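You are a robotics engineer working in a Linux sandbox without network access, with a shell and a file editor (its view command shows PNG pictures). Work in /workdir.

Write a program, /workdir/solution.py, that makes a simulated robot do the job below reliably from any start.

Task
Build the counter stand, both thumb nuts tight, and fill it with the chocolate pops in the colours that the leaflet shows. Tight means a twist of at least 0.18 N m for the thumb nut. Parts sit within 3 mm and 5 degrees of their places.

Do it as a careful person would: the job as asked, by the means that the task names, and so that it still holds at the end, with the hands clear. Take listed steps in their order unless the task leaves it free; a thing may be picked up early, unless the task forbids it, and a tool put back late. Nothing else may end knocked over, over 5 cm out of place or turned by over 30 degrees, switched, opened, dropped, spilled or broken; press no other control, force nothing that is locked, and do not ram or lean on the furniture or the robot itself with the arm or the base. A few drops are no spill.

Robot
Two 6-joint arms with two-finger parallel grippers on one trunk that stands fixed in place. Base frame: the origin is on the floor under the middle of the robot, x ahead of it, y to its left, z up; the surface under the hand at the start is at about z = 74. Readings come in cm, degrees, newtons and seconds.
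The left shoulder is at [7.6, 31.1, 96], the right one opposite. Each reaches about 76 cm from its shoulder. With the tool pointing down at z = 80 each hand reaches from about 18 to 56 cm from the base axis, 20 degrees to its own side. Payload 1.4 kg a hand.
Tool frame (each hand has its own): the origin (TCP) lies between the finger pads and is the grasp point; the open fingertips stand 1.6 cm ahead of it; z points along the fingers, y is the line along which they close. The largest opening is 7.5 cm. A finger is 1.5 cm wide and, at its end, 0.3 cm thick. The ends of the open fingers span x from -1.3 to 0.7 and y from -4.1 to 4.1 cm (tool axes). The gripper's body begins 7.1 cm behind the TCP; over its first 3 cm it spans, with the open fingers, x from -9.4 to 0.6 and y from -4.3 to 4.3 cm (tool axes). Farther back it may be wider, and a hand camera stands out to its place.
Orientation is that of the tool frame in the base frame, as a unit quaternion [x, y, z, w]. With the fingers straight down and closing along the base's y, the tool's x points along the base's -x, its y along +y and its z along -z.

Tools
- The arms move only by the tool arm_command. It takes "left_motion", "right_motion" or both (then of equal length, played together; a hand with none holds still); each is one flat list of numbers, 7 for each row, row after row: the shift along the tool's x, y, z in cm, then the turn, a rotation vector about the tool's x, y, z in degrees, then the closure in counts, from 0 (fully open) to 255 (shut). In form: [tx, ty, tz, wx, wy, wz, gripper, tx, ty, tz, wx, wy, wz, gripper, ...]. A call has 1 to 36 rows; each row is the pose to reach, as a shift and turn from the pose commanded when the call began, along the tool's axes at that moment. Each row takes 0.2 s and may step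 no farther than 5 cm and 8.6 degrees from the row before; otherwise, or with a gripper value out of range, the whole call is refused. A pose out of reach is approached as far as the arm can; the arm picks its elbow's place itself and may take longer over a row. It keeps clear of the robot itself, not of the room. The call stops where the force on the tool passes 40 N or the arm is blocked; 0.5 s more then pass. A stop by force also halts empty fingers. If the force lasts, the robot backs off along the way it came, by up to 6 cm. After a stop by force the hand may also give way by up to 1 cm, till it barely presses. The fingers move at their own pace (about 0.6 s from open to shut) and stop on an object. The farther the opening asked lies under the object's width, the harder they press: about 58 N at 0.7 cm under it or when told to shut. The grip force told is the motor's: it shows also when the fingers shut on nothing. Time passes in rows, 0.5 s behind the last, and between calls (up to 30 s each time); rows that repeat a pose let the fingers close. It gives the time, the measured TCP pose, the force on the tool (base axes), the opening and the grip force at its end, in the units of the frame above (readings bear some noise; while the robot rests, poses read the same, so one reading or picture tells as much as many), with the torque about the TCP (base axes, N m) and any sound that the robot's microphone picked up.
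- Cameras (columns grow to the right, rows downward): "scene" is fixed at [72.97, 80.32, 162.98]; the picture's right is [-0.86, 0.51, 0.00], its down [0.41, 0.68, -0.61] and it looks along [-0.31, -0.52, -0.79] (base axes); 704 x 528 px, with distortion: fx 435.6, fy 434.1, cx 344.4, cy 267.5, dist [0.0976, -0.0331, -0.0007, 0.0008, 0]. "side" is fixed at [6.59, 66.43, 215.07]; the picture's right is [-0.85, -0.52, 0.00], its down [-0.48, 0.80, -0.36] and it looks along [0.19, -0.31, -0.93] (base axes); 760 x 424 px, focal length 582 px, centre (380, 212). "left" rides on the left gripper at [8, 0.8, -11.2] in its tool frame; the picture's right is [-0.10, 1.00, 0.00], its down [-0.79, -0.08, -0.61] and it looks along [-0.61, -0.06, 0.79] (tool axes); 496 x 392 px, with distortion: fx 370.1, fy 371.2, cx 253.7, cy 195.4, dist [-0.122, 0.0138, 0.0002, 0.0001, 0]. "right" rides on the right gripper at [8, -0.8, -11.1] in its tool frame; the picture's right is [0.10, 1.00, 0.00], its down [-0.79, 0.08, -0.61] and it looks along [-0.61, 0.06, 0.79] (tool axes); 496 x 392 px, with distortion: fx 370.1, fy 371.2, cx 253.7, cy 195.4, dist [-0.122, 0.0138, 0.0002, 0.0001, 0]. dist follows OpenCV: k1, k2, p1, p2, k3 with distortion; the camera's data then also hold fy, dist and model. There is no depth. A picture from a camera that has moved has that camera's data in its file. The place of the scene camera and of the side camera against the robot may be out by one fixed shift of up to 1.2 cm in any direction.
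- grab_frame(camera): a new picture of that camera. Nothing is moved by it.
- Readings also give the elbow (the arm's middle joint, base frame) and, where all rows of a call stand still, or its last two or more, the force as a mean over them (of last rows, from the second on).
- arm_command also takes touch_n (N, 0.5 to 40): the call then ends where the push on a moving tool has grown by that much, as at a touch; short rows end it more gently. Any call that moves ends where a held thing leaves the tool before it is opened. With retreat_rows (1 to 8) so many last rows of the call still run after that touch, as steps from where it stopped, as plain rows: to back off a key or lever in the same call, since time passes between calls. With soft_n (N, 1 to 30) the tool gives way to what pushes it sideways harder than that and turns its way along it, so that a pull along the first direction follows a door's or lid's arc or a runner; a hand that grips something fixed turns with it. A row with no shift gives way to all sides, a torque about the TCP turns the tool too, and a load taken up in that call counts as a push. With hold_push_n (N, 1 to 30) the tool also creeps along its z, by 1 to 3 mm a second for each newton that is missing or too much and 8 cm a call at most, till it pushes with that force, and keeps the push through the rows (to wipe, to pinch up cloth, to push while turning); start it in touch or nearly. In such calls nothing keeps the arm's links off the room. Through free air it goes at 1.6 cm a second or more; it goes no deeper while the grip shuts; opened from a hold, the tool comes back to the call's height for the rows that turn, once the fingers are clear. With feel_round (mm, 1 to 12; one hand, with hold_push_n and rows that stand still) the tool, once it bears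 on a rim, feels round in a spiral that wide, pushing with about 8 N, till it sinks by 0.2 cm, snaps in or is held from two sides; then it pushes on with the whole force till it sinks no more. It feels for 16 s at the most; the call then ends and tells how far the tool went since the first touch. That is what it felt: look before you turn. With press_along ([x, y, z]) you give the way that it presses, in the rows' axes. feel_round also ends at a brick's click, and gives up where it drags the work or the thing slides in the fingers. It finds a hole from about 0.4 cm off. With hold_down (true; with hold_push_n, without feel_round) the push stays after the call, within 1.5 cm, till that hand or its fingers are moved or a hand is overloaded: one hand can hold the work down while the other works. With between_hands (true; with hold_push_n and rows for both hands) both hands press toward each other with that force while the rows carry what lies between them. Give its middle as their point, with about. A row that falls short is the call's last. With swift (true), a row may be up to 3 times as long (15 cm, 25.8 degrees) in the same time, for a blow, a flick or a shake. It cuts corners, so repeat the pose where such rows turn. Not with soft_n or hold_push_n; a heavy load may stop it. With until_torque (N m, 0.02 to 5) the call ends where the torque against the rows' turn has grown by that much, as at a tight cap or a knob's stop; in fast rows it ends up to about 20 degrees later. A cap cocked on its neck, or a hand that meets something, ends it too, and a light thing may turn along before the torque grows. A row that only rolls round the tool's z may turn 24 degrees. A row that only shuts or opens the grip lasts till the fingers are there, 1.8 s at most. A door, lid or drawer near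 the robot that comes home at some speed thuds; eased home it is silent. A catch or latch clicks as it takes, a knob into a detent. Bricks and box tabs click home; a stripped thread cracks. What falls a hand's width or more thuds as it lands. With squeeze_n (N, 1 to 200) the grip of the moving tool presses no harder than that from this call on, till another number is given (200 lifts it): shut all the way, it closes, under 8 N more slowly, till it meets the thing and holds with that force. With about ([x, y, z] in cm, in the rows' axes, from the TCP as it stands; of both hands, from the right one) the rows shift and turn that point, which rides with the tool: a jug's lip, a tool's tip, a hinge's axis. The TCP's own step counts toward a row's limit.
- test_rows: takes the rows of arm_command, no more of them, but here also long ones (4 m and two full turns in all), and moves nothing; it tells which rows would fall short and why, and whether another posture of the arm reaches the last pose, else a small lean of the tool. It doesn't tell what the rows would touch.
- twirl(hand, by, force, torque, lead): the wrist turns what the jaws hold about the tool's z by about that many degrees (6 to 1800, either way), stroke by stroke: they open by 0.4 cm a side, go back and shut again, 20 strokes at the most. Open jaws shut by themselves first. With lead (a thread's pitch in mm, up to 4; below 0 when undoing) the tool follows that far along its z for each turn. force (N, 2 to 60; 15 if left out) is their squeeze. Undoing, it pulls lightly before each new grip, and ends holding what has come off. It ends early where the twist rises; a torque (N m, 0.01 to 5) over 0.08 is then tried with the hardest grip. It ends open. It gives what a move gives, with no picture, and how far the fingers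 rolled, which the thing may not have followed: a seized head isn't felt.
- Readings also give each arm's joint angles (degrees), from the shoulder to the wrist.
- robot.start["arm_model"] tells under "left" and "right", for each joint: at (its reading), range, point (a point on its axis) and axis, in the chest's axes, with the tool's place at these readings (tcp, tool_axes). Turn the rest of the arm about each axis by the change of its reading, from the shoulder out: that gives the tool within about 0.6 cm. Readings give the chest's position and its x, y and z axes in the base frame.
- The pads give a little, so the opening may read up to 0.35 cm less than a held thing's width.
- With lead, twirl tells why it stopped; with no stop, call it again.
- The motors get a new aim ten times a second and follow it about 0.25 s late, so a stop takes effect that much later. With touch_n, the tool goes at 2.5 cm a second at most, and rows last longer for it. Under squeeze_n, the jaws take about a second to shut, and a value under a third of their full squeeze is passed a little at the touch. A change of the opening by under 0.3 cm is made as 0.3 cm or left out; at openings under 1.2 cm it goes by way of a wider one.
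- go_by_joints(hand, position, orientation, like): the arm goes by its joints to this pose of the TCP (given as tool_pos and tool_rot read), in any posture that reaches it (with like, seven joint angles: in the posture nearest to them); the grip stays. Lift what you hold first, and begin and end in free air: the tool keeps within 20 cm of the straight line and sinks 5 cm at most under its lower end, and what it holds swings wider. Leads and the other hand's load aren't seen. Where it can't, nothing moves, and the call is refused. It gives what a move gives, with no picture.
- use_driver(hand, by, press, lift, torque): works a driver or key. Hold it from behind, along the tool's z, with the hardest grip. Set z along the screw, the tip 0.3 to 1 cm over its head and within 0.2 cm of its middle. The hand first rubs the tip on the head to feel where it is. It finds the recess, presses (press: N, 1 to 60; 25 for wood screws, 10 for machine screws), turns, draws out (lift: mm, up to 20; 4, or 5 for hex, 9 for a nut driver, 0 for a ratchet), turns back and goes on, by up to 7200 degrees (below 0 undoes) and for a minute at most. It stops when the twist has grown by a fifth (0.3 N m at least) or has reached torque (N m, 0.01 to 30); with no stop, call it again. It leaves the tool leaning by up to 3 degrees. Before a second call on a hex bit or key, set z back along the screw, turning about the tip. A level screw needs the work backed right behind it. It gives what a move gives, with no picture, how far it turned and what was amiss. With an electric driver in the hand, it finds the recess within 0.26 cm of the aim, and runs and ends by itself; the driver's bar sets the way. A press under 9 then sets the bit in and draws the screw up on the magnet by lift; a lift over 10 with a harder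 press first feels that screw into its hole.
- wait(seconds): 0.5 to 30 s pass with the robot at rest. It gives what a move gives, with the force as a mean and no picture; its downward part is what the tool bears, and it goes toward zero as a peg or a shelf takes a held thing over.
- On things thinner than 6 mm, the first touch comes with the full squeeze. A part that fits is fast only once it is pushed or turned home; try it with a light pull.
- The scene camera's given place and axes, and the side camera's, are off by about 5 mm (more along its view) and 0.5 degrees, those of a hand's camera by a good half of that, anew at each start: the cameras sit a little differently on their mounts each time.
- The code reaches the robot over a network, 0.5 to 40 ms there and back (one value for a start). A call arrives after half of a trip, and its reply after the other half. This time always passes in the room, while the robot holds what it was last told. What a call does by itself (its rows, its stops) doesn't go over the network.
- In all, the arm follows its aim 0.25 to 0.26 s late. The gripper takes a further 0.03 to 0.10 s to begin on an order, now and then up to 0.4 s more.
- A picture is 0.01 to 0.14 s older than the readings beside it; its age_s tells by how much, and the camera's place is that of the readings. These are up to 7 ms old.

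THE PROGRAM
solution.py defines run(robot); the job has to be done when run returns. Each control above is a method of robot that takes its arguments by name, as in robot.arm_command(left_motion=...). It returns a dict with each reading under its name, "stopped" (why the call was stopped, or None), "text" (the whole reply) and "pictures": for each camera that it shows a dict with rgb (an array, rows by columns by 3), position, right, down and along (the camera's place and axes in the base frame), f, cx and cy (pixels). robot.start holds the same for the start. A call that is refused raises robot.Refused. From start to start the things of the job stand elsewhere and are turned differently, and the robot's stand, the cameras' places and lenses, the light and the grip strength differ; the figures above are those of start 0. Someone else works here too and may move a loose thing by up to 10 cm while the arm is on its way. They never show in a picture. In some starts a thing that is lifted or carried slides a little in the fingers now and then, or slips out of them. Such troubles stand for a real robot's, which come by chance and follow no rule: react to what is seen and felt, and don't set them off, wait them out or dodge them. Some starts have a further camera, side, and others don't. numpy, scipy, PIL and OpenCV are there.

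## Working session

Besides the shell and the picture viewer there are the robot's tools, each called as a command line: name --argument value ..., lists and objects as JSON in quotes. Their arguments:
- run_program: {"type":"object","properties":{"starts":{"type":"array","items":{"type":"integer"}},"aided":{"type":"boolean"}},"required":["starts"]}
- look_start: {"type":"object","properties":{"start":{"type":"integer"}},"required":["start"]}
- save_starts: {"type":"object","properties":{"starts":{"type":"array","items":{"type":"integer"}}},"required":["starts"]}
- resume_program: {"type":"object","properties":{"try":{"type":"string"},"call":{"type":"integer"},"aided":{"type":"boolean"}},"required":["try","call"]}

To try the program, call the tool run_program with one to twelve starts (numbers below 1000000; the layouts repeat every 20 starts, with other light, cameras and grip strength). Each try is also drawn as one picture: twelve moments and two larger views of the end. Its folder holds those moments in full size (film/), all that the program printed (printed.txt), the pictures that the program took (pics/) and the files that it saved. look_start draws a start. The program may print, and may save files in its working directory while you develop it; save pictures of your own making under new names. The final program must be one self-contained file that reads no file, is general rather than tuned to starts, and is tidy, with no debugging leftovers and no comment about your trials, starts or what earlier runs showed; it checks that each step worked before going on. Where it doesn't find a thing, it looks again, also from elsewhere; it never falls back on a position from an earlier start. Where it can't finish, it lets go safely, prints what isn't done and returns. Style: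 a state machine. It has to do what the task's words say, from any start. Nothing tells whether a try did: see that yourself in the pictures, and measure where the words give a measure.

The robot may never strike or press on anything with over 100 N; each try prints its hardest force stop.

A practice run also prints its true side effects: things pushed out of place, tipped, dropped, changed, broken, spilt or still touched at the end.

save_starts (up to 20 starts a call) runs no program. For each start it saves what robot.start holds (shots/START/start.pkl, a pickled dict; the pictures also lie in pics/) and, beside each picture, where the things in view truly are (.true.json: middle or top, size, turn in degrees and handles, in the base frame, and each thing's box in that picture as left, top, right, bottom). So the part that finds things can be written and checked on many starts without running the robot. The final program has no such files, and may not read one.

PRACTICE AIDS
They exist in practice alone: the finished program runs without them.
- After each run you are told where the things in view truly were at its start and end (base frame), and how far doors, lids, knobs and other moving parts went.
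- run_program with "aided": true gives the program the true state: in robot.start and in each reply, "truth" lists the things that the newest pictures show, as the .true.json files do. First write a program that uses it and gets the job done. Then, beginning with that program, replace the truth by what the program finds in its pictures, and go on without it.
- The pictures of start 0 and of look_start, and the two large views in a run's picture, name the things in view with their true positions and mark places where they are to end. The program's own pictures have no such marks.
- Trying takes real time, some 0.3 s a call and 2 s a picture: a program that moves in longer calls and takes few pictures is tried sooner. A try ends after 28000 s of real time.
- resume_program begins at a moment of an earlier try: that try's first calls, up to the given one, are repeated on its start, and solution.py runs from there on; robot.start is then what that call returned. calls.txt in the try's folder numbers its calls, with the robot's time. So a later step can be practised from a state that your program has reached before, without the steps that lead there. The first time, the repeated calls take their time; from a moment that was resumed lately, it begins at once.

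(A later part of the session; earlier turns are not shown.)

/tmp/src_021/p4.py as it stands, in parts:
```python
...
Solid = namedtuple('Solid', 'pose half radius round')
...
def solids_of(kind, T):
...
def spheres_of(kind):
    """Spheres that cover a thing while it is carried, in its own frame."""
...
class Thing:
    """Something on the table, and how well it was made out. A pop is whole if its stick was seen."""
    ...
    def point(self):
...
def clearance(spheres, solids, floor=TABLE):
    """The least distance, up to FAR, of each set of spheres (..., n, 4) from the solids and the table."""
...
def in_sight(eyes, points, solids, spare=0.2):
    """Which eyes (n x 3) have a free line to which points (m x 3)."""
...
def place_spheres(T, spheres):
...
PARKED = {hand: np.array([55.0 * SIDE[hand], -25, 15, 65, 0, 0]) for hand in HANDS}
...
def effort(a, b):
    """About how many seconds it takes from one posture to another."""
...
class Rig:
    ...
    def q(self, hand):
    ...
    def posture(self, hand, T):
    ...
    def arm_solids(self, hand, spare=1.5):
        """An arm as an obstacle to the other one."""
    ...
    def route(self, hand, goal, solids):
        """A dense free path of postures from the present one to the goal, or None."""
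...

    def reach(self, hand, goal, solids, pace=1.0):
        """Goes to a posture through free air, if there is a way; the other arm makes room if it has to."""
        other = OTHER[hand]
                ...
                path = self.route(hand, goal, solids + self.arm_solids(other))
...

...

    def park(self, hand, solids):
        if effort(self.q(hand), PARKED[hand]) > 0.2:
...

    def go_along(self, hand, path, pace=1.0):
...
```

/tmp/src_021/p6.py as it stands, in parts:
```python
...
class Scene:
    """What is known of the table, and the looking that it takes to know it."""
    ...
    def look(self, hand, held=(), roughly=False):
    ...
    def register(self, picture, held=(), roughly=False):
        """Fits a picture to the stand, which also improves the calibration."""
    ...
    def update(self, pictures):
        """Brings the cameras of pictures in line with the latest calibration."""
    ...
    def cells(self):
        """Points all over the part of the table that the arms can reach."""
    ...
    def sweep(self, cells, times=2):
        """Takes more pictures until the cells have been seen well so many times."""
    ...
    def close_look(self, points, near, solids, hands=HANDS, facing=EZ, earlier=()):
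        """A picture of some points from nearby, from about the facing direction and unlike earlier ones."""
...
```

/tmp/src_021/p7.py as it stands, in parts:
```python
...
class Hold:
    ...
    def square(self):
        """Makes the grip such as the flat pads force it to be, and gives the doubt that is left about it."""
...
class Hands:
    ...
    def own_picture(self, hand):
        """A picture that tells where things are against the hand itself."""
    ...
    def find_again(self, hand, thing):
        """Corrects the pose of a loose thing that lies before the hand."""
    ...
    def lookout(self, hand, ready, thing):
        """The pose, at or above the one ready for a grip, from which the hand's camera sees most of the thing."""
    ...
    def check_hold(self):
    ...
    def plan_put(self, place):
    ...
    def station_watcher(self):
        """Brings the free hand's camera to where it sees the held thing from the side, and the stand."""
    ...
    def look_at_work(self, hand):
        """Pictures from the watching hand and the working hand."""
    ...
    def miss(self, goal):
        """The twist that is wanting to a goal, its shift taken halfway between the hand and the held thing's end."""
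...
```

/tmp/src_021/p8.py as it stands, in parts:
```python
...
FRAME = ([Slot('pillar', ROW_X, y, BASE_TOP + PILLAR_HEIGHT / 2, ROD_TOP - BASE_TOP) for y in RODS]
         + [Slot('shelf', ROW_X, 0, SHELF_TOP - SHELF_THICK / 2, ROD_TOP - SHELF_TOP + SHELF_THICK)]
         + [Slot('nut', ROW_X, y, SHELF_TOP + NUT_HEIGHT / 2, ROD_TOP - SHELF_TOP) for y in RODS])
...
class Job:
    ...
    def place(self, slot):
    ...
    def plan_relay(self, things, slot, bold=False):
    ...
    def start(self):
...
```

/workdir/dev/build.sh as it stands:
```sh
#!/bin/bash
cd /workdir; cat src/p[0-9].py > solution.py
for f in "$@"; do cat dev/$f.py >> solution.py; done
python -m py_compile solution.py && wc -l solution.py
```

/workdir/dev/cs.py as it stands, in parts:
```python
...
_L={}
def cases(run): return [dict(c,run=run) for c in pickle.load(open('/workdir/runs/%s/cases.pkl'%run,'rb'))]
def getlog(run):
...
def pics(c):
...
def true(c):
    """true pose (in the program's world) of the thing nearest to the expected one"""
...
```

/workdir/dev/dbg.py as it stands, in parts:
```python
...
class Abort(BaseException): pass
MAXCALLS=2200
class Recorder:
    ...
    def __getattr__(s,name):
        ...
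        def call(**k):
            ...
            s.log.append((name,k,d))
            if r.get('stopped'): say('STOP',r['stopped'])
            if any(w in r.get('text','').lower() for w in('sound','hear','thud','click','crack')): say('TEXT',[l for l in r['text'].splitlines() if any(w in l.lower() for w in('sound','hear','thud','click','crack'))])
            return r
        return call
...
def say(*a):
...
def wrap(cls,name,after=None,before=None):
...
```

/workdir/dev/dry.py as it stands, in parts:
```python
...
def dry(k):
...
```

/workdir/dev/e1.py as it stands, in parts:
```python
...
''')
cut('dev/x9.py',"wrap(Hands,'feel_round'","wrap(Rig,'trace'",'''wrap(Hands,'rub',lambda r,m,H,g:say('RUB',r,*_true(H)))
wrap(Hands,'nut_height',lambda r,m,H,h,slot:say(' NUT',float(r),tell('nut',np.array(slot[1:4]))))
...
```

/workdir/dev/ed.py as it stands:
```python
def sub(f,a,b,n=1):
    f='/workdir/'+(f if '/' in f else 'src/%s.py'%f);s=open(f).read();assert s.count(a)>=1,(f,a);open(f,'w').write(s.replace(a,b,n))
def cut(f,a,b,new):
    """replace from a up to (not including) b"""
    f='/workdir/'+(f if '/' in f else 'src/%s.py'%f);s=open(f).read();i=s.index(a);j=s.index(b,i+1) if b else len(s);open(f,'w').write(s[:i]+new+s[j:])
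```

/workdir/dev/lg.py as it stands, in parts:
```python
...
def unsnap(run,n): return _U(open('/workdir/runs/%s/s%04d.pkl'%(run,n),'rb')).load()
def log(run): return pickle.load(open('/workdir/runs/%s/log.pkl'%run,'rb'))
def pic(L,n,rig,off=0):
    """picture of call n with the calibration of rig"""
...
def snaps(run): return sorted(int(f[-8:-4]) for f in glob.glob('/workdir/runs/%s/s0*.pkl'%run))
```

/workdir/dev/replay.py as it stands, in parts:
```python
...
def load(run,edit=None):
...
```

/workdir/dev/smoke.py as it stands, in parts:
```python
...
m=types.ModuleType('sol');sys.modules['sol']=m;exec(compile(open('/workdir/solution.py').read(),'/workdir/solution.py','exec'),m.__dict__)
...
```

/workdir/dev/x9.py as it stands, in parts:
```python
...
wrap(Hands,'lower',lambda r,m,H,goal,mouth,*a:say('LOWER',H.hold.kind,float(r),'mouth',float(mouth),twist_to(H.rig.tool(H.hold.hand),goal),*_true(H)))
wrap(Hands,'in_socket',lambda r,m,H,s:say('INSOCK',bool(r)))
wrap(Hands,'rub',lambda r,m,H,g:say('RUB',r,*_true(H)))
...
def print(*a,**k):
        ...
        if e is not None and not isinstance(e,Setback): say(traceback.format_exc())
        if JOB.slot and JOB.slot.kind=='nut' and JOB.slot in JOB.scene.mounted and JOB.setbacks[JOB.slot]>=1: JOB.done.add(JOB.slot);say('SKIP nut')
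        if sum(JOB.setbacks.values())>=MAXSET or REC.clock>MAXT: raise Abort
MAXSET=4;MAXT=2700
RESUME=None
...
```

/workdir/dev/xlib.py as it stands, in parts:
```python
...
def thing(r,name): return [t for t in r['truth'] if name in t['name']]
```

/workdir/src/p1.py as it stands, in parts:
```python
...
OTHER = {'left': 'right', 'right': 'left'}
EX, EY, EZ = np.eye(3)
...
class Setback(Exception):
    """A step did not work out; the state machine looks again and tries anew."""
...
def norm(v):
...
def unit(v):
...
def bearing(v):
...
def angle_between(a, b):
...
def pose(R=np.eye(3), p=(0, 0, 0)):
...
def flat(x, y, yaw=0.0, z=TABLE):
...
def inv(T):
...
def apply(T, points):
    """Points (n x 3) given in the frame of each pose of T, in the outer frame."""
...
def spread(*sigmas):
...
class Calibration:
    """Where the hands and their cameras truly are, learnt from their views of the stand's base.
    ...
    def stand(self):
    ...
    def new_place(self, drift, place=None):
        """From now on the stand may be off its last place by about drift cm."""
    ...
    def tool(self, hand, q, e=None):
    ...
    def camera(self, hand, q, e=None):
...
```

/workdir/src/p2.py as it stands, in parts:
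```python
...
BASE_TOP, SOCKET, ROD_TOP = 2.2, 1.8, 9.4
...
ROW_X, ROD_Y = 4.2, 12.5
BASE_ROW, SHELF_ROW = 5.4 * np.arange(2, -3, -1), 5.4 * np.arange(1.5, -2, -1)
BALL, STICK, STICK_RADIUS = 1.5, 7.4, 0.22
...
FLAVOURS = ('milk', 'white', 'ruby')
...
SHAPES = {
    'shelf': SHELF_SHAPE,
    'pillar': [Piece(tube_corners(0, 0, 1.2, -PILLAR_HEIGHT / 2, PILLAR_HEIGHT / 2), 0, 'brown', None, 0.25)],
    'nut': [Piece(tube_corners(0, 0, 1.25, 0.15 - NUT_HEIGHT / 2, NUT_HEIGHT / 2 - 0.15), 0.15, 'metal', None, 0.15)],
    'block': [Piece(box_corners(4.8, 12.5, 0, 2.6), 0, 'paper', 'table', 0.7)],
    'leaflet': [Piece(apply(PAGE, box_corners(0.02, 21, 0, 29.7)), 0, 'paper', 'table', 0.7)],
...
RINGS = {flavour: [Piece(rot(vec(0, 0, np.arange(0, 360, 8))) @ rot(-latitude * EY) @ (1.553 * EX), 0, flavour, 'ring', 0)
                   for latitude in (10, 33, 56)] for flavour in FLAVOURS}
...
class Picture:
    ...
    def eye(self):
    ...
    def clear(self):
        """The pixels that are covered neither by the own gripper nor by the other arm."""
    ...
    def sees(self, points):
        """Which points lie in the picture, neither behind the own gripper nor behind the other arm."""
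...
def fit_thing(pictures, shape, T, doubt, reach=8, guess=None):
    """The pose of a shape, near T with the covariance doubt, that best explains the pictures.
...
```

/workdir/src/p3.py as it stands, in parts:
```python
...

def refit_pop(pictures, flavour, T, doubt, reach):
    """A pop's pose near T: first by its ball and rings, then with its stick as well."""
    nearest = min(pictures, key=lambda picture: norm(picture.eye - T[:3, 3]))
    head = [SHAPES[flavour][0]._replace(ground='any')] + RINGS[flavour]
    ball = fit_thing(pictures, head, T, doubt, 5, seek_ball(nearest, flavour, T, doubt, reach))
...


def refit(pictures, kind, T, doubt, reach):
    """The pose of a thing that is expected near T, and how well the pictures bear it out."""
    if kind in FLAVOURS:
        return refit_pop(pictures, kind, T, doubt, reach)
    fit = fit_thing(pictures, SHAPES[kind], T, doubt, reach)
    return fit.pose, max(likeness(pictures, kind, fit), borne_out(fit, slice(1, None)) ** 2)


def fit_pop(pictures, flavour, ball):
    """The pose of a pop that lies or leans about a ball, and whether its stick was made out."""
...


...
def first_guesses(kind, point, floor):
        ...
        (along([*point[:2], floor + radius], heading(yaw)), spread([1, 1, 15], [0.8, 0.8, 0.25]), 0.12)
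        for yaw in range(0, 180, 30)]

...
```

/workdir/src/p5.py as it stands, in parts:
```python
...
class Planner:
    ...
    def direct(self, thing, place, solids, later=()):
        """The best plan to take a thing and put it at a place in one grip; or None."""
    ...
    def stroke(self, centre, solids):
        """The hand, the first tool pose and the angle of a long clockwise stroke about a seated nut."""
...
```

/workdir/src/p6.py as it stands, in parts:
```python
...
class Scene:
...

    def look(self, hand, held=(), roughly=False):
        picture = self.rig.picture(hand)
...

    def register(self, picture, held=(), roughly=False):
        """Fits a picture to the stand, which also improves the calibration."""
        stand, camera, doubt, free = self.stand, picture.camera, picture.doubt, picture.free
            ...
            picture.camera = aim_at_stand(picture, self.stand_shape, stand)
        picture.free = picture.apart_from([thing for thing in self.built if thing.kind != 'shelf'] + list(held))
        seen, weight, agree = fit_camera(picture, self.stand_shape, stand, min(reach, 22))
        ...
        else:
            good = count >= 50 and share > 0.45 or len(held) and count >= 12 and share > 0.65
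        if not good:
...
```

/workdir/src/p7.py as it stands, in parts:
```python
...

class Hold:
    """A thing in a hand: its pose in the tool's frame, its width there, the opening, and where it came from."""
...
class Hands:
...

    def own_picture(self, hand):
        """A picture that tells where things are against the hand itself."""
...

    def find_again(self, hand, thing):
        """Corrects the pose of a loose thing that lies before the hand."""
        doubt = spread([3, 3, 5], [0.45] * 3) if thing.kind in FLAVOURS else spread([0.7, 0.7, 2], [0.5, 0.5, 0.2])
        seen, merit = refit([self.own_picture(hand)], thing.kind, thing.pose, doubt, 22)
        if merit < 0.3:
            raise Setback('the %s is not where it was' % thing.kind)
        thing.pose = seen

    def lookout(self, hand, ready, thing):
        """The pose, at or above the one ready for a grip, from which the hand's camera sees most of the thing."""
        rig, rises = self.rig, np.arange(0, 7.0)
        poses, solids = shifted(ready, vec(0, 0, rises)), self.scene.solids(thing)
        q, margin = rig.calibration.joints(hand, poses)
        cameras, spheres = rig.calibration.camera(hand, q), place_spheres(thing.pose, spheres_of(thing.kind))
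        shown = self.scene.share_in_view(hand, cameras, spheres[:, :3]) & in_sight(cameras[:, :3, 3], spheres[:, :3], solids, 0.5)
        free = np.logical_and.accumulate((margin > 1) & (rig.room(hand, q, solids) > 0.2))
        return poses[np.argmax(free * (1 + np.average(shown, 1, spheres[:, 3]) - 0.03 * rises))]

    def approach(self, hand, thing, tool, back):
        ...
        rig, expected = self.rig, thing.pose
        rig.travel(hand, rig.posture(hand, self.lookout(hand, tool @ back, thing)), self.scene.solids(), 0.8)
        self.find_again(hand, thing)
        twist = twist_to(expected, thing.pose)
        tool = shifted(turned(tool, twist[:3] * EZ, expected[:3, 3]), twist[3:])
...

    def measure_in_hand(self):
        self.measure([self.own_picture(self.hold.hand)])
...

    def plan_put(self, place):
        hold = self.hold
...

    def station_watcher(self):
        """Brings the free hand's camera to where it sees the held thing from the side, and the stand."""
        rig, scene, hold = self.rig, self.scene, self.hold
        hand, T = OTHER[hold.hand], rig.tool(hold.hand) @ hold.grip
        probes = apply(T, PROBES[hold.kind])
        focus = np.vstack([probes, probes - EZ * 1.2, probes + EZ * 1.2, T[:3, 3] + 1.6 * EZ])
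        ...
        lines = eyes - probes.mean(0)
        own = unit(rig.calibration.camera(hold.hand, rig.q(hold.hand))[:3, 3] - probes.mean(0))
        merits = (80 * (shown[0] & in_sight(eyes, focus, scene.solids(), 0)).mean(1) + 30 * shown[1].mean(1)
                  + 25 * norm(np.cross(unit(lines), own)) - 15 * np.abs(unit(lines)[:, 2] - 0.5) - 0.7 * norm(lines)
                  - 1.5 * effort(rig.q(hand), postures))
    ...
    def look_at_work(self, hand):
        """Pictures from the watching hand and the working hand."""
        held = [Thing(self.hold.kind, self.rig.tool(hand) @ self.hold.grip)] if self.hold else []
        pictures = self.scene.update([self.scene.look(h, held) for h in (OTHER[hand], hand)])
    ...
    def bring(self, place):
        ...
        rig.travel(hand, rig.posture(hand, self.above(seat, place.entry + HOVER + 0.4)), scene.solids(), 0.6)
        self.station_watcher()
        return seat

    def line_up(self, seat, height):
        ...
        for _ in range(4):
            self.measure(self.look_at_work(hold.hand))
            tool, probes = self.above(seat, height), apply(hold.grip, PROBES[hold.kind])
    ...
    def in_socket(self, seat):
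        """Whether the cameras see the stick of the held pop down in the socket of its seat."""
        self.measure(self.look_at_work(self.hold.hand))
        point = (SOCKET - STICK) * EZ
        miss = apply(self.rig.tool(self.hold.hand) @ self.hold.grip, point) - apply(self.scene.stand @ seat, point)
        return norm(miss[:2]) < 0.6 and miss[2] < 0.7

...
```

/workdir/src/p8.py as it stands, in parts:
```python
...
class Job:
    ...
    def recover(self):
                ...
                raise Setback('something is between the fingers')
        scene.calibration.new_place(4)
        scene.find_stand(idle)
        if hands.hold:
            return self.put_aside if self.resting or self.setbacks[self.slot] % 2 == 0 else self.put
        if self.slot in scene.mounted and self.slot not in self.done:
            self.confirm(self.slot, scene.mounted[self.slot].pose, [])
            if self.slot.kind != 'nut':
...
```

View /workdir/v/a.png

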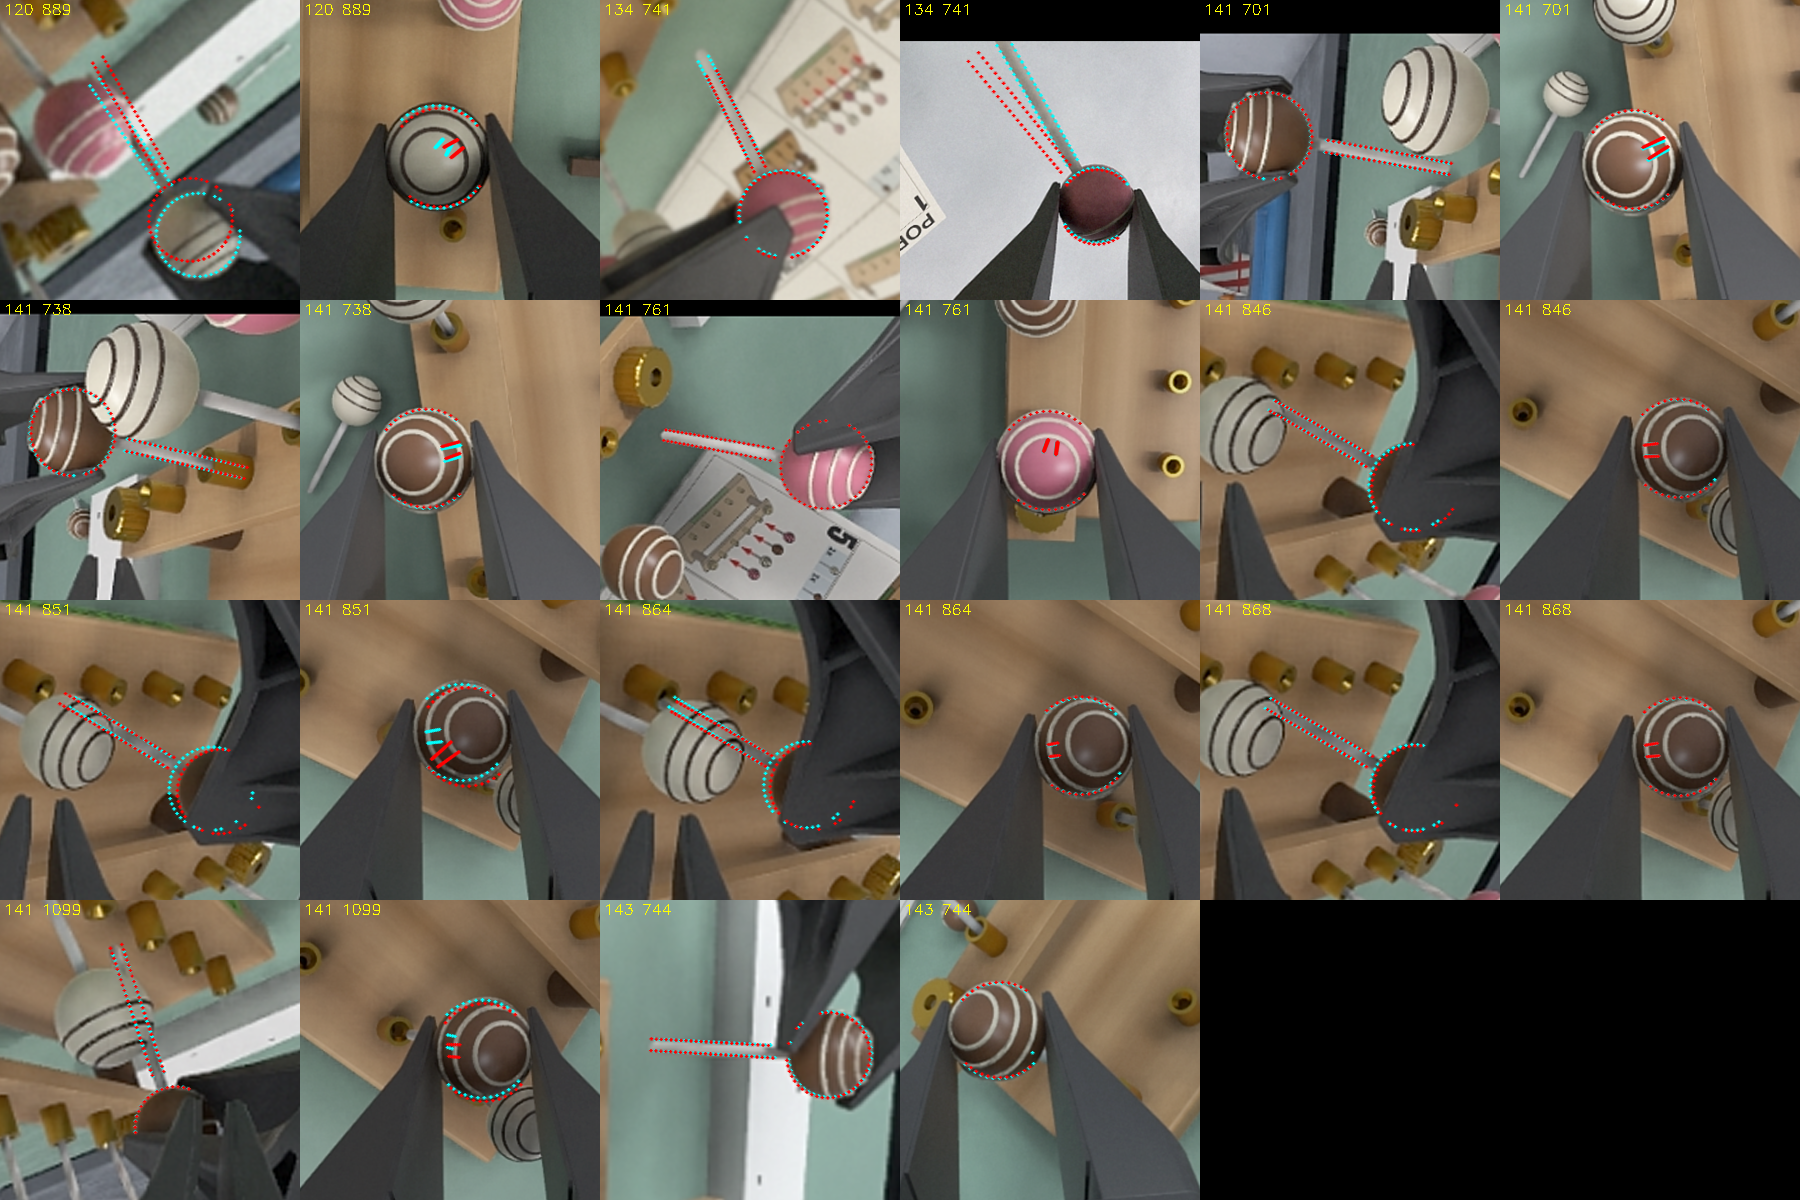

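```bash
cd /workdir/dev; cat > tmp.py <<'E'
from cs import *
import cs,os
R=[]
for run in sorted(glob.glob('/workdir/runs/02[01]_start*'))+sorted(glob.glob('/workdir/runs/019_start*')):
    run=os.path.basename(run)
    try: C=cases(run);L=getlog(run)
    except Exception: continue
    for a,b in zip(C,C[1:]):
        if a['who'][1]=='in_socket' and b['who'][0]=='seen_at':
            S=a['stand'];seat=b['T'];ta,tb=true(a),true(b);Ta=a['result'][0]
            if not ta or not tb: continue
            c0=apply(seat,-2.95*EZ);h=a['pics'][1]['hand'];tool=a['tool'][h]
            ey=unit(tool[:3,1]*[1,1,0]);ez=np.cross(ey,EZ);ez*=np.sign(ez@tool[:3,2]);M=np.array([ez,ey,EZ])
            late=[t for t in [true(dict(b,n=min(b['n']+k,len(L)-1))) for k in (10,20,30)] if t and norm(t[0]-tb[0])<1]
            R.append([int(run[-3:]),a['n'],a['pics'][1]['gap'],*(M@(ta[0]-c0)),ta[1],norm((apply(Ta,(SOCKET-STICK)*EZ)-apply(seat,(SOCKET-STICK)*EZ))[:2]),*(M@(tb[0]-c0))[:2],tb[1],late[-1][1] if late else -1,angle_between(b['result'][0][:3,2],EZ)])
    cs._L.clear()
R=np.array(R);np.set_printoptions(precision=1,threshold=9999);pickle.dump(R,open('/tmp/lean.pkl','wb'))
print(len(R),np.bincount(R[:,10].astype(int))[:10],np.percentile(R[:,7],[50,90,98,100]).round(2).tolist())
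for t in range(8):
    s=R[R[:,6]==t]
    if len(s): print('tilt at release',t,'->',np.sort(s[:,10]).astype(int),'stick grips',s[s[:,2]<1,10])
print('height at release',np.percentile(R[:,5],[0,10,50,90,100]).round(2).tolist())
ok=R[:,10]<10
print('final offset mean (away,side)',R[ok,8:10].mean(0).round(2).tolist(),R[ok,8:10].std(0).round(2).tolist(),'norm',np.percentile(norm(R[ok,8:10]),[10,50,75,90,100]).round(2).tolist())
print('change later',np.bincount((R[ok&(R[:,11]>=0),11]-R[ok&(R[:,11]>=0),10]).astype(int)+5),'seen-true',np.percentile(R[ok,12]-R[ok,10],[5,25,50,75,95]))
E
python tmp.py; python - <<'E'
import json,glob
f=glob.glob('/workdir/shots/*/pics/*scene*.true.json')[:1];print(f)
d=json.load(open(f[0]));d=d if isinstance(d,list) else d.get('things',d)
print([x for x in d if 'milk' in json.dumps(x)][:1]); print([x for x in d if 'base' in x.get('name','')][:1])
E
```

```text
60 [ 0  1  3  6 19 15 15  0  0  0] [0.12, 0.29, 0.45, 1.25]
tilt at release 0 -> [2 4 4 5 6 6 6] stick grips []
tilt at release 1 -> [1 3 3 4 4 4 4 4 4 4 5 5 5 5 5 5 5 5 5 5 6 6 6 6 6] stick grips []
tilt at release 2 -> [2 2 3 3 3 4 4 4 4 4 4 4 5 5 5 5 6 6 6 6] stick grips []
tilt at release 3 -> [3 4 4 4 6 6 6] stick grips []
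height at release [-0.05, -0.05, -0.05, 0.05, 0.25]
final offset mean (away,side) [0.15, 0.01] [0.23, 0.18] norm [0.22, 0.32, 0.37, 0.44, 0.47]
change later [ 0  0  0  0  1 51  6  1] seen-true [-1.4 -0.4  0.   0.5  2.2]
['/workdir/shots/3/pics/000_scene.true.json']
[{'name': 'milk chocolate pop', 'centre': [37.3, 49.6, 74.9], 'size': [3.1, 2.9, 8.9], 'yaw': 52.0, 'tilt': 80, 'foot_top_z': [72.7, 77.2], 'box': [284, 305, 309, 342]}]
[{'name': 'stand base', 'centre': [42.5, 28.5, 78.7], 'size': [30.0, 14.0, 9.4], 'yaw': -91.0, 'tilt': 0, 'foot_top_z': [74.0, 83.4], 'box': [259, 192, 384, 311]}]
```

```bash
cd /workdir/dev; cat > tmp.py <<'E'
from cs import *
import cs,os
R=[]
for run in sorted(glob.glob('/workdir/runs/02[01]_start*'))+sorted(glob.glob('/workdir/runs/01[789]_start*')):
    run=os.path.basename(run)
    try: L=log(run)
    except Exception: continue
    seen={};b=None
    for name,k,r in L:
        for t in r.get('truth') or []:
            if t['name']=='stand base': b=t
        for t in r.get('truth') or []:
            if 'pop' in t['name'] and t['tilt']<10 and b:
                c=apply(inv(flat(*b['centre'][:2],b['yaw']+90)),np.array(t['centre'],float));row=SHELF_ROW if c[2]>9 else BASE_ROW
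                i=np.abs(row-c[1]).argmin();d=c-[np.sign(c[0])*ROW_X,row[i],12.65 if c[2]>9 else 6.65]
                if norm(d)<.7: seen[(c[2]>9,i)]=(t['tilt'],(t['yaw']-b['yaw'])%180,bearing(d)%360,norm(d[:2]),t['size'][2])
    R+=list(seen.values())
R=np.array(R);print(len(R))
for t in range(8):
    s=R[R[:,0]==t]
    if len(s): print(t,len(s),'yaw%90',np.sort(s[:,1]%90).astype(int),'dir%90',np.sort(s[:,2]%90).astype(int),'off %.2f'%s[:,3].mean())
E
python tmp.py; ls ../start0 ../start0/pics
```

```text
75
0 1 yaw%90 [60] dir%90 [23] off 0.11
2 2 yaw%90 [42 86] dir%90 [19 54] off 0.13
3 3 yaw%90 [25 47 71] dir%90 [26 71 81] off 0.25
4 6 yaw%90 [ 0  3 29 54 55 71] dir%90 [18 26 46 67 71 84] off 0.31
5 19 yaw%90 [ 0  3  3  5  6 14 19 23 24 37 55 62 63 72 72 74 78 80 86] dir%90 [ 0 14 19 24 25 26 28 33 35 37 41 53 56 60 61 63 69 71 86] off 0.35
6 43 yaw%90 [ 0  4  7  7  8  9  9  9 13 13 14 15 17 24 24 24 25 27 27 28 28 30 36 38 38 40 41 46 54 55 58 58 61 62 66 67 68 69 74 77 87 88 88] dir%90 [ 0  1  2  5  5 14 14 15 26 30 32 32 32 33 34 36 37 38 39 41 46 47 48 52 55 56 57 60 61 62 63 65 68 70 70 71 74 75 77 82 85 86 89] off 0.38
../start0:
pics

../start0/pics:
000_left.json
000_left.png
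000_right.json
000_right.png
000_scene.json
000_scene.png
000_side.json
000_side.png
```

```bash
cd /workdir/dev; cat > tmp.py <<'E'
from ed import *
sub('p3','def refit_pop(pictures, flavour, T, doubt, reach):','def refit_pop(pictures, flavour, T, doubt, reach, ground=None):')
sub('p3',"_replace(ground='any')] + RINGS","_replace(ground=ground)] + RINGS")
sub('p3','''        return refit_pop(pictures, kind, T, doubt, reach)
''','''        seen, merit = refit_pop(pictures, kind, T, doubt, reach)
        return (seen, merit) if merit > 0.35 else refit_pop(pictures, kind, T, doubt, reach, 'any')
''')
sub('p3','def fit_pop(','''def shows_stick(picture, flavour, T):
    """Whether a picture shows a good length of the stick of a pop at T."""
    return fit_thing([picture], SHAPES[flavour], T, spread([0.5] * 3, [0.05] * 3), 3).support[0, 1, 0] > 16


def crosswise(eyes, others, point):
    """The sines of the angles, seen from above, between the eyes' and the others' lines to a point."""
    a, b = (unit((np.reshape(v, (-1, 3)) - point) * [1, 1, 0]) for v in (eyes, others))
    return norm(np.cross(a[:, None], b))


def fit_pop(''')
cut('p4','    def reach(self','    def park(','''    def reach(self, hand, goal, solids, pace=1.0, apart=2.0):
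        """Goes to a posture through free air, if there is a way; the other arm makes room if it is not so far apart."""
        other = OTHER[hand]

        def way(least):
            free = clearance(self.spheres(hand, goal), self.arm_solids(other, least), 0) > 0
            return self.route(hand, goal, solids + self.arm_solids(other)) if free else None

        path = way(apart)
        if path is None:
            if not len(self.load[other]) and effort(self.q(other), PARKED[other]) > 0.2:
                self.go_along(other, self.route(other, PARKED[other], solids + self.arm_solids(hand)))
            path = way(2.0)
        return self.go_along(hand, path, pace)

    def travel(self, hand, goal, solids, pace=1.0):
        """Goes to a posture with room to work, if need be by way of the parked one."""
        if not self.reach(hand, goal, solids, pace, 7):
            if not all(self.reach(hand, q, solids, pace, 7) for q in (PARKED[hand], goal)):
                raise Setback('no free way for the %s arm' % hand)

''')
sub('p6','def look(self, hand, held=(), roughly=False):','def look(self, hand, held=None, roughly=False):')
sub('p6','''def register(self, picture, held=(), roughly=False):
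        """Fits a picture to the stand, which also improves the calibration."""''','''def register(self, picture, held=None, roughly=False):
        """Fits a picture to the stand, which also improves the calibration.

        For work at the stand, held lists what is in the hands; a small part of the stand will do then.
        """''')
sub('p6',"!= 'shelf'] + list(held))","!= 'shelf'] + (held or []))")
sub('p6',"good = count >= 50 and share > 0.45 or len(held) and count >= 12 and share > 0.65","good = count >= 50 and share > 0.45 or held is not None and share > 0.35 and count >= max(4 / share ** 3, 12)")
cut('p7','    def own_picture(','    def lookout(','''    def find_again(self, hand, thing):
        """Corrects the pose of a loose thing that lies before the hand, from elsewhere if it is not plain to see."""
        scene, picture = self.scene, self.rig.picture(hand)
        doubt = spread([3, 3, 5], [0.45] * 3) if thing.kind in FLAVOURS else spread([0.7, 0.7, 2], [0.5, 0.5, 0.2])
        spheres, solids = place_spheres(thing.pose, spheres_of(thing.kind)), scene.solids(thing)
        points = spheres[:, :3]
        for last in (False, True):
            plain = np.average(in_sight(picture.eye[None], points, solids, 0.4)[0] | ~picture.sees(points), 0, spheres[:, 3] ** 2)
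            seen, merit = refit([trusted(picture)], thing.kind, thing.pose, doubt, 22)
            if merit > 0.3 and (last or plain > 0.7):
                thing.pose = seen
                return
            if not last:
                picture = scene.close_look(points, 18, solids, [hand], earlier=[picture])
        raise Setback('the %s is not where it was' % thing.kind)

''')
sub('p7','''class Hold:''','''def trusted(picture):
    """The picture with its camera's pose taken as true, so that it tells where things are against the hand itself."""
    picture.doubt = Calibration.SCATTER
    return picture


class Hold:''')
sub('p7','''        rig.travel(hand, rig.posture(hand, self.lookout(hand, tool @ back, thing)), self.scene.solids(), 0.8)
        self.find_again(hand, thing)
''','''        lookout = rig.posture(hand, self.lookout(hand, tool @ back, thing))
        rig.travel(hand, lookout, self.scene.solids(), 0.8)
        self.find_again(hand, thing)
        if effort(rig.q(hand), lookout) > 0.2:
            rig.travel(hand, lookout, self.scene.solids(), 0.8)
''')
cut('p7','    def measure_in_hand(','    def plan_put(','''    def held_pose(self):
        return self.rig.tool(self.hold.hand) @ self.hold.grip

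    def measure_in_hand(self):
        self.measure([trusted(self.rig.picture(self.hold.hand))])

    def measure(self, pictures):
        """Sees how the thing sits in the hand, farther afield if it seems to have slid. Tells whether it was seen."""
        self.check_hold()
        rig, hold = self.rig, self.hold
        tool, best = rig.tool(hold.hand), (None, 0)
        axes = np.kron(np.eye(2), tool[:3, :3])
        doubt = axes @ hold.square() @ axes.T
        for scale in (1, 2.2):
            if best[1] < 0.45:
                seen, merit = refit(pictures, hold.kind, tool @ hold.grip, scale ** 2 * doubt, 14 * scale)
                best = (seen, merit) if merit > 1.2 * best[1] else best
        if best[1] > 0.2:
            hold.grip = inv(tool) @ best[0]
            rig.load[hold.hand] = place_spheres(hold.grip, spheres_of(hold.kind))
        return best[1] > 0.2

    def measure_at_work(self):
        """Measures the held thing against the stand; from a third side unless two pictures tell all."""
        scene, hold = self.scene, self.hold
        pictures = watched, own = self.look_at_work(hold.hand)
        seen, T = self.measure(pictures), self.held_pose()
        eyes = [p.eye for p in pictures if hold.kind in FLAVOURS and shows_stick(p, hold.kind, T)]
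        if not seen or hold.kind in FLAVOURS and crosswise(eyes, eyes, T[:3, 3]).max(initial=0) < 0.5:
            self.station_watcher(eyes + [watched.eye])
            if not self.measure(scene.update([scene.look(watched.hand, [Thing(hold.kind, T)]), watched, own])):
                raise Setback('the %s is not seen in the hand' % hold.kind)

''')
sub('p7','''    def station_watcher(self):
        """Brings the free hand's camera to where it sees the held thing from the side, and the stand."""
        rig, scene, hold = self.rig, self.scene, self.hold
        hand, T = OTHER[hold.hand], rig.tool(hold.hand) @ hold.grip
''','''    def station_watcher(self, others):
        """Brings the free hand's camera to where it sees the stand and the held thing, across the other views of it."""
        rig, scene, hold = self.rig, self.scene, self.hold
        hand, T = OTHER[hold.hand], self.held_pose()
''')
sub('p7','''        own = unit(rig.calibration.camera(hold.hand, rig.q(hold.hand))[:3, 3] - probes.mean(0))
''','')
sub('p7','''+ 25 * norm(np.cross(unit(lines), own)) - 15''','''+ 35 * crosswise(eyes, others, T[:3, 3]).min(1) - 15''')
sub('p7',"[Thing(self.hold.kind, self.rig.tool(hand) @ self.hold.grip)]","[Thing(self.hold.kind, self.held_pose())]")
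sub('p7',"        self.station_watcher()\n","        self.station_watcher(rig.calibration.camera(hand, rig.q(hand))[:3, 3])\n")
sub('p7',"self.measure(self.look_at_work(hold.hand))","self.measure_at_work()")
sub('p7',"self.measure(self.look_at_work(self.hold.hand))","self.measure_at_work()")
sub('p7',"apply(self.rig.tool(self.hold.hand) @ self.hold.grip, point)","apply(self.held_pose(), point)")
sub('p7',"norm(miss[:2]) < 0.6 and miss[2] < 0.7","norm(miss[:2]) < 0.45 and miss[2] < 0.7")
sub('p8','''        scene.calibration.new_place(4)
''','''        if hands.hold:
            self.rig.park(hands.hold.hand, scene.solids())
        scene.calibration.new_place(4)
''')
E
python tmp.py; sed -n '/^def spheres_of/,/^def /p;/^PARKED/p;/^def effort/,/^def /p' ../src/p4.py ../src/p1.py | head -40; cat > tmp.py <<'E'
from cs import *
import cs,os
R=[];Q=[]
for run in sorted(glob.glob('/workdir/runs/021_start*')):
    run=os.path.basename(run);last=None
    try: C=cases(run)
    except Exception: continue
    for c in C:
        if c['n']==last: continue
        last=c['n']
        if c['who'][0]=='find_again':
            p=pics(c)[0];S=place_spheres(c['T'],spheres_of(c['kind']));sol=[Solid(*s) for s in c['solids']];own=solids_of(c['kind'],c['T'])
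            sol=[s for s in sol if min(norm(s.pose[:3,3]-o.pose[:3,3]) for o in own)>1e-3]
            pl=np.average(in_sight(p.eye[None],S[:,:3],sol,.4)[0]|~p.sees(S[:,:3]),0,S[:,3]**2);R.append(pl)
            if pl<.85: print(run[-3:],c['n'],c['kind'],'plain %.2f merit %.2f'%(pl,c['result'][1]))
        if c['who'][0]=='measure' and len(c['pics'])==2 and c['kind'] in FLAVOURS:
            P=pics(c);T=c['result'][0];n=[fit_thing([p],SHAPES[c['kind']],T,spread([.5]*3,[.05]*3),3).support[0,1,0] for p in P];t=true(c)
            Q.append((*n,crosswise(P[0].eye,P[1].eye,T[:3,3])[0,0],norm((apply(T,-2.95*EZ)-t[0])[:2]) if t else 0))
    cs._L.clear()
print(len(R));Q=np.array(Q);print(np.percentile(Q[:,0],[2,10,25,50]),np.percentile(Q[:,1],[25,40,50,60,75]))
ok=(Q[:,0]>16)&(Q[:,1]>16)&(Q[:,2]>.5);print(ok.mean(),np.percentile(Q[ok,3],[50,90,100]),np.percentile(Q[~ok,3],[50,90,100]))
E
python tmp.py
```

```text
def spheres_of(kind):
    """Spheres that cover a thing while it is carried, in its own frame."""
    if kind == 'shelf':
        return np.vstack([grid([-1.1, 1.1], np.linspace(-14, 14, 19), [0], [1.1]), vec(0, SHELF_ROW, 1.5, 1.1)])
    if kind in FLAVOURS:
        return np.vstack([[0, 0, 0, BALL], vec(0, 0, np.linspace(-2, 0.3 - STICK, 6), 0.4)])
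    return vec(0, 0, [-1.6, 0, 1.6], 1.45) if kind == 'pillar' else vec(0, 0, [0], 1.55)


class Thing:
    """Something on the table, and how well it was made out. A pop is whole if its stick was seen."""

    def __init__(self, kind, T, merit=1.0):
        self.kind, self.pose, self.merit, self.whole = kind, T, merit, True

    @property
    def point(self):
        return self.pose[:3, 3]

    @property
    def solids(self):
        return solids_of(self.kind, self.pose)


def clearance(spheres, solids, floor=TABLE):
PARKED = {hand: np.array([55.0 * SIDE[hand], -25, 15, 65, 0, 0]) for hand in HANDS}
def effort(a, b):
    """About how many seconds it takes from one posture to another."""
    return norm((b - a) * [1.3, 1.2, 1.2, 0.8, 1, 1]) / 45


class Rig:
    """The two arms and their cameras, spoken to in true poses."""

    def __init__(self, robot):
        self.robot, self.reply, self.calibration = robot, robot.start, Calibration()
        self.aim = {hand: self.read_pose(hand) for hand in HANDS}
        self.grip = {hand: closure(self.gap(hand) + 0.1) for hand in HANDS}
        self.load = {hand: NO_LOAD for hand in HANDS}
        self.lenses, self.rested = {}, True
126 796 milk plain 0.30 merit 0.22
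129 136 pillar plain 0.33 merit 0.26
141 1126 ruby plain 0.70 merit 0.57
142 581 nut plain 0.00 merit 0.00
142 655 nut plain 0.00 merit 0.02
147
[19. 25. 31. 39.] [ 0.  0.  0.  5. 34.]
0.3567251461988304 [0.1  0.2  0.27] [0.12 0.25 0.9 ]
```

```bash
cd /workdir/dev; python - <<'E'
from ed import *
sub('p3',"for yaw in range(0, 180, 30)]","for yaw in range(105, 270, 30)]")
sub('dev/dbg.py',"        if JOB.slot and JOB.slot.kind=='nut' and JOB.slot in JOB.scene.mounted and JOB.setbacks[JOB.slot]>=1: JOB.done.add(JOB.slot);say('SKIP nut')\n","")
sub('dev/dbg.py',"MAXSET=4;MAXT=2700","MAXSET=9;MAXT=3000")
sub('dev/dbg.py',"MAXCALLS=2200","MAXCALLS=2600")
sub('dev/dbg.py',"wrap(Hands,'in_socket'","wrap(Hands,'station_watcher',lambda r,m,H,o:say(' WATCH',bool(crosswise(H.rig.calibration.camera(OTHER[H.hold.hand],H.rig.q(OTHER[H.hold.hand]))[:3,3],o,H.held_pose()[:3,3]).min()>.5)))\nwrap(Hands,'in_socket'")
sub('dev/dbg.py',"            if r.get('stopped'): say('STOP',r['stopped'])\n","            if r.get('stopped'): say('STOP',r['stopped'])\n            if 'out of reach' in r.get('text',''): say('SHORT',[l[-120:] for l in r['text'].splitlines() if 'out of reach' in l])\n")
E
./build.sh dbg x9; cat dry.py | head -60; cat smoke.py
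```

```text
2593 solution.py
"""dry run of the built solution.py with a kinematic mock robot and perfect sight"""
import sys,os,types,time
import pl,truth,numpy as np
def dry(k):
    m=types.ModuleType('sol');sys.modules['sol']=m;exec(compile(open('/workdir/solution.py').read(),'/workdir/solution.py','exec'),m.__dict__)
    d='/tmp/dry%d'%k;os.makedirs(d,exist_ok=True);os.chdir(d);os.system('rm -f %s/*'%d);m.overlay=lambda *a:None;m.snap=lambda *a:None
    S,things=pl.world(k);things=[m.Thing(t.kind,t.pose) for t in things];J=[];start=truth.start(k)
    class Mock:
        Refused=KeyError
        def __init__(s): s.start=start;s.r={a:b for a,b in start.items() if a!='pictures'};s.r['stopped']=None;s.r['text']='';s.wound=0
        def wait(s,seconds): s.r['clock']+=seconds;return dict(s.r)
        def grab_frame(s,camera): return dict(s.r,pictures={camera:start['pictures'][camera]})
        def arm_command(s,**a):
            h=[h for h in m.HANDS if h+'_motion' in a][0];rows=np.reshape(a[h+'_motion'],(-1,7));j=J[0]
            P=m.pose(m.rot(np.vstack([np.zeros(3),rows[:,3:6]])),np.vstack([np.zeros(3),rows[:,:3]]));t=m.twist_to(P[:-1],P[1:])
            assert m.norm(t[:,3:]).max()<=5 and m.norm(t[:,:3]).max()<=8.6,'step'
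            T=pl.rd(s.r,h)@P[-1];s.r[h+'_tool_pos']=T[:3,3];s.r[h+'_tool_rot']=m.Rotation.from_matrix(T[:3,:3]).as_quat();s.r['clock']+=.2*len(rows)+.5
            nut=j.slot in j.scene.mounted and j.slot.kind=='nut';g=rows[-1,6]
            s.r[h+'_finger_gap']=(2.8 if nut else j.plan.width-.1) if g==255 else (253-g)*.0301
            if nut and g==255: s.wound+=m.norm(rows[-1,3:6])
            if not nut: s.wound=0
            s.r[h+'_moment']=[0,0,.04+.045*max(s.wound-600,0)*(g==255)];return dict(s.r)
    init=m.Job.__init__;m.Job.__init__=lambda j,r:(J.append(j),init(j,r))[1]
    def first(j):
        for h in m.HANDS: j.rig.set_gap(h,m.SHUT);j.rig.picture(h)
        j.scene.calibration.new_place(20,np.array([S[0,3],S[1,3],m.bearing(S[:3,0])]));j.scene.loose=[t for t in things if t.kind in m.SMALL or t.kind=='shelf']
        j.scene.fixtures=[t for t in things if t not in j.scene.loose];j.scene.leaflet=[t.pose for t in things if t.kind=='leaflet'][0]
        j.scene.spots=m.grid(np.arange(-16,18,1.5),np.arange(-55,55,1.5),[m.TABLE])+S[:3,3]*[1,1,0];return j.survey
    m.Job.start=first;m.Scene.sweep=m.Scene.take_stock=m.Scene.find_stand=lambda *a:None
    m.Scene.read_leaflet=lambda s:'ruby milk white ruby milk white ruby milk white'.split()
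    m.Scene.register=lambda s,p,*a:setattr(p,'on_stand',m.inv(s.stand)@p.camera)
    m.refit=lambda P,kind,T,*a:(T,.9);nh=m.Hands.nut_height;m.Hands.nut_height=lambda *a:nh(*a)*0
    dr=m.Hands.drag
    def drag(H,t,s):
        dr(H,t,s);t.pose=m.along(t.point,-m.lying(m.bearing(m.apply(s.first,1.6*m.EZ)+s.shift-t.point))) if t.kind in m.FLAVOURS else m.shifted(t.pose,.7*s.shift)
    m.Hands.drag=drag
    t0=time.time();r=Mock();m.run(r);print(k,'robot s %.0f cpu %.0f'%(r.r['clock'],time.time()-t0))
for k in sys.argv[1:]: dry(int(k))
"""replays the first calls of an old run through the built solution"""
from replay import *
import types
m=types.ModuleType('sol');sys.modules['sol']=m;exec(compile(open('/workdir/solution.py').read(),'/workdir/solution.py','exec'),m.__dict__)
os.makedirs('/tmp/f',exist_ok=True);os.chdir('/tmp/f');R=Replay(sys.argv[1],False)
try: m.run(R)
except Diverged as e: print('diverged',e)
print('calls',R.i)Traceback (most recent call last):
  File "<stdin>", line 3, in <module>
  File "/workdir/dev/ed.py", line 2, in sub
    f='/workdir/'+(f if '/' in f else 'src/%s.py'%f);s=open(f).read();assert s.count(a)>=1,(f,a);open(f,'w').write(s.replace(a,b,n))
                                                                             ^^^^^^^^^^^^^
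AssertionError: ('/workdir/dev/dbg.py', "        if JOB.slot and JOB.slot.kind=='nut' and JOB.slot in JOB.scene.mounted and JOB.setbacks[JOB.slot]>=1: JOB.done.add(JOB.slot);say('SKIP nut')\n")
```

```bash
cd /workdir/dev; grep -l "SKIP nut" *.py; python - <<'E'
from ed import *
f='dev/x9.py'
sub(f,"        if JOB.slot and JOB.slot.kind=='nut' and JOB.slot in JOB.scene.mounted and JOB.setbacks[JOB.slot]>=1: JOB.done.add(JOB.slot);say('SKIP nut')\n","")
sub(f,"MAXSET=4;MAXT=2700","MAXSET=9;MAXT=3000")
sub('dev/dbg.py',"MAXCALLS=2200","MAXCALLS=2600")
sub(f,"wrap(Hands,'in_socket'","wrap(Hands,'station_watcher',lambda r,m,H,o:say(' WATCH',bool(crosswise(H.rig.calibration.camera(OTHER[H.hold.hand],H.rig.q(OTHER[H.hold.hand]))[:3,3],o,H.held_pose()[:3,3]).min()>.5)))\nwrap(Hands,'in_socket'")
sub('dev/dbg.py',"            if r.get('stopped'): say('STOP',r['stopped'])\n","            if r.get('stopped'): say('STOP',r['stopped'])\n            if 'out of reach' in r.get('text',''): say('SHORT',[l[-120:] for l in r['text'].splitlines() if 'out of reach' in l])\n")
sub('dev/dry.py',"m.refit=lambda","m.shows_stick=lambda p,f,T:m.angle_between(p.eye-T[:3,3],T[:3,2])>30;m.refit=lambda")
sub('dev/smoke.py',"print('calls',R.i)","print('calls',R.i,'MB',__import__('resource').getrusage(0).ru_maxrss//1024)")
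E
./build.sh dbg x9; cat replay.py | head -30; time (python dry.py 4 10 17 8 & python dry.py 11 5 13 14; wait); grep -h END /tmp/dry{4,10,17,8,11,5,13,14}/dbg.txt; for k in 4 10 17 8 11 5 13 14; do echo $k $(grep -c 'WATCH True' /tmp/dry$k/dbg.txt) $(grep -c 'WATCH False' /tmp/dry$k/dbg.txt); done
```

```text
solution_.py
x9.py
2594 solution.py
from lib import *
class Diverged(BaseException): pass
class Replay:
    Refused=RuntimeError
    def __init__(s,run,strict=True): s.L=pickle.load(open('/workdir/runs/%s/log.pkl'%run,'rb'));s.start=s.L[0][2];s.i=0;s.strict=strict
    def __getattr__(s,name):
        def call(**k):
            s.i+=1
            if s.i>=len(s.L): raise Diverged('end of log')
            n,k0,r=s.L[s.i]
            if n!=name or set(k)!=set(k0) or s.strict and any(np.shape(k[a])!=np.shape(k0[a]) or (not isinstance(k[a],str) and not np.allclose(k[a],k0[a],atol=.02)) for a in k): raise Diverged('call %d differs'%s.i)
            r=dict(r)
            if r.get('pictures'): r['pictures']={c:{**p,'rgb':cv2.imdecode(p['rgb'],1)} for c,p in r['pictures'].items()}
            return r
        return call
def load(run,edit=None):
    import types
    src=open('/workdir/runs/%s/solution.py'%run).read()
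    if edit: src=edit(src)
    m=types.ModuleType('sol');sys.modules['sol']=m;exec(compile(src,'/workdir/runs/%s/solution.py'%run,'exec'),m.__dict__)
    os.makedirs('/tmp/f',exist_ok=True);os.chdir('/tmp/f');os.system('rm -f /tmp/f/*');return m
The stand is built and filled.
4 robot s 764 cpu 31
The stand is built and filled.
10 robot s 809 cpu 37
The stand is built and filled.
17 robot s 857 cpu 42
The stand is built and filled.
8 robot s 960 cpu 54
The stand is built and filled.
11 robot s 894 cpu 63
The stand is built and filled.
5 robot s 932 cpu 53
The stand is built and filled.
13 robot s 902 cpu 58
The stand is built and filled.
14 robot s 883 cpu 34
[623 764s] END cpu 29.27 MB 303
[654 809s] END cpu 36.27 MB 352
[687 857s] END cpu 41.81 MB 420
[741 960s] END cpu 53.04 MB 443
[689 894s] END cpu 61.60 MB 298
[686 932s] END cpu 52.63 MB 318
[702 902s] END cpu 57.22 MB 374
[684 883s] END cpu 33.87 MB 376
4 17 1
10 17 0
17 20 0
8 23 3
11 22 0
5 25 1
13 21 1
14 20 0
real	3m29.028s
user	5m55.243s
sys	0m11.952s
```

```bash
cd /workdir/dev; cat > mem.py <<'E'
from cs import *
import tracemalloc,resource
rss=lambda:resource.getrusage(0).ru_maxrss//1024
run='021_start128';L=getlog(run);S=snaps(run);j=unsnap(run,S[1]);sc,rig=j.scene,j.rig
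L[S[1]+1:]=[];print('base',rss())
sc.pictures=[pic(L,n,rig) for n in range(6,S[1]+1) if L[n][0]=='grab_frame'];print(len(sc.pictures))
tracemalloc.start()
def peak(name,f):
    tracemalloc.reset_peak();a=tracemalloc.get_traced_memory()[0];t=time.process_time();r=f();b,p=tracemalloc.get_traced_memory();print(name,'kept %d peak %d rss %d cpu %.1f'%((b-a)/1e6,(p-a)/1e6,rss(),time.process_time()-t));return r
import time
Scene.close_look=lambda s,*a,**k:s.pictures[-1]
Scene.look_from=lambda s,*a,**k:s.pictures[-1]
peak('stock',sc.take_stock);P=sc.pictures;sc.pictures=P[:8]
peak('sweep',lambda:sc.sweep(sc.cells()))
t=[t for t in sc.loose if t.kind=='milk'][0];slot=j.slots[-1]
plan=peak('direct',lambda:[j.planner.direct(t,j.place(slot),sc.solids(t)) for t in sc.loose if t.kind in FLAVOURS])
peak('relay',lambda:j.plan_relay([t],slot))
peak('stroke',lambda:j.planner.stroke(apply(sc.stand,np.array(FRAME[-1][1:4])),sc.solids()))
j.hands.hold=Hold('left','milk',np.eye(4),3,3,t.pose);Scene.go_to_best=lambda *a:None
peak('watch',lambda:j.hands.station_watcher(np.zeros(3)))
E
python mem.py
```

```text
base 163
30
stock kept 89 peak 98 rss 255 cpu 14.9
sweep kept 0 peak 8 rss 256 cpu 1.6
direct kept 0 peak 142 rss 396 cpu 3.9
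relay kept 0 peak 122 rss 396 cpu 4.0
stroke kept 0 peak 15 rss 396 cpu 0.1
watch kept 0 peak 4 rss 396 cpu 0.0
```

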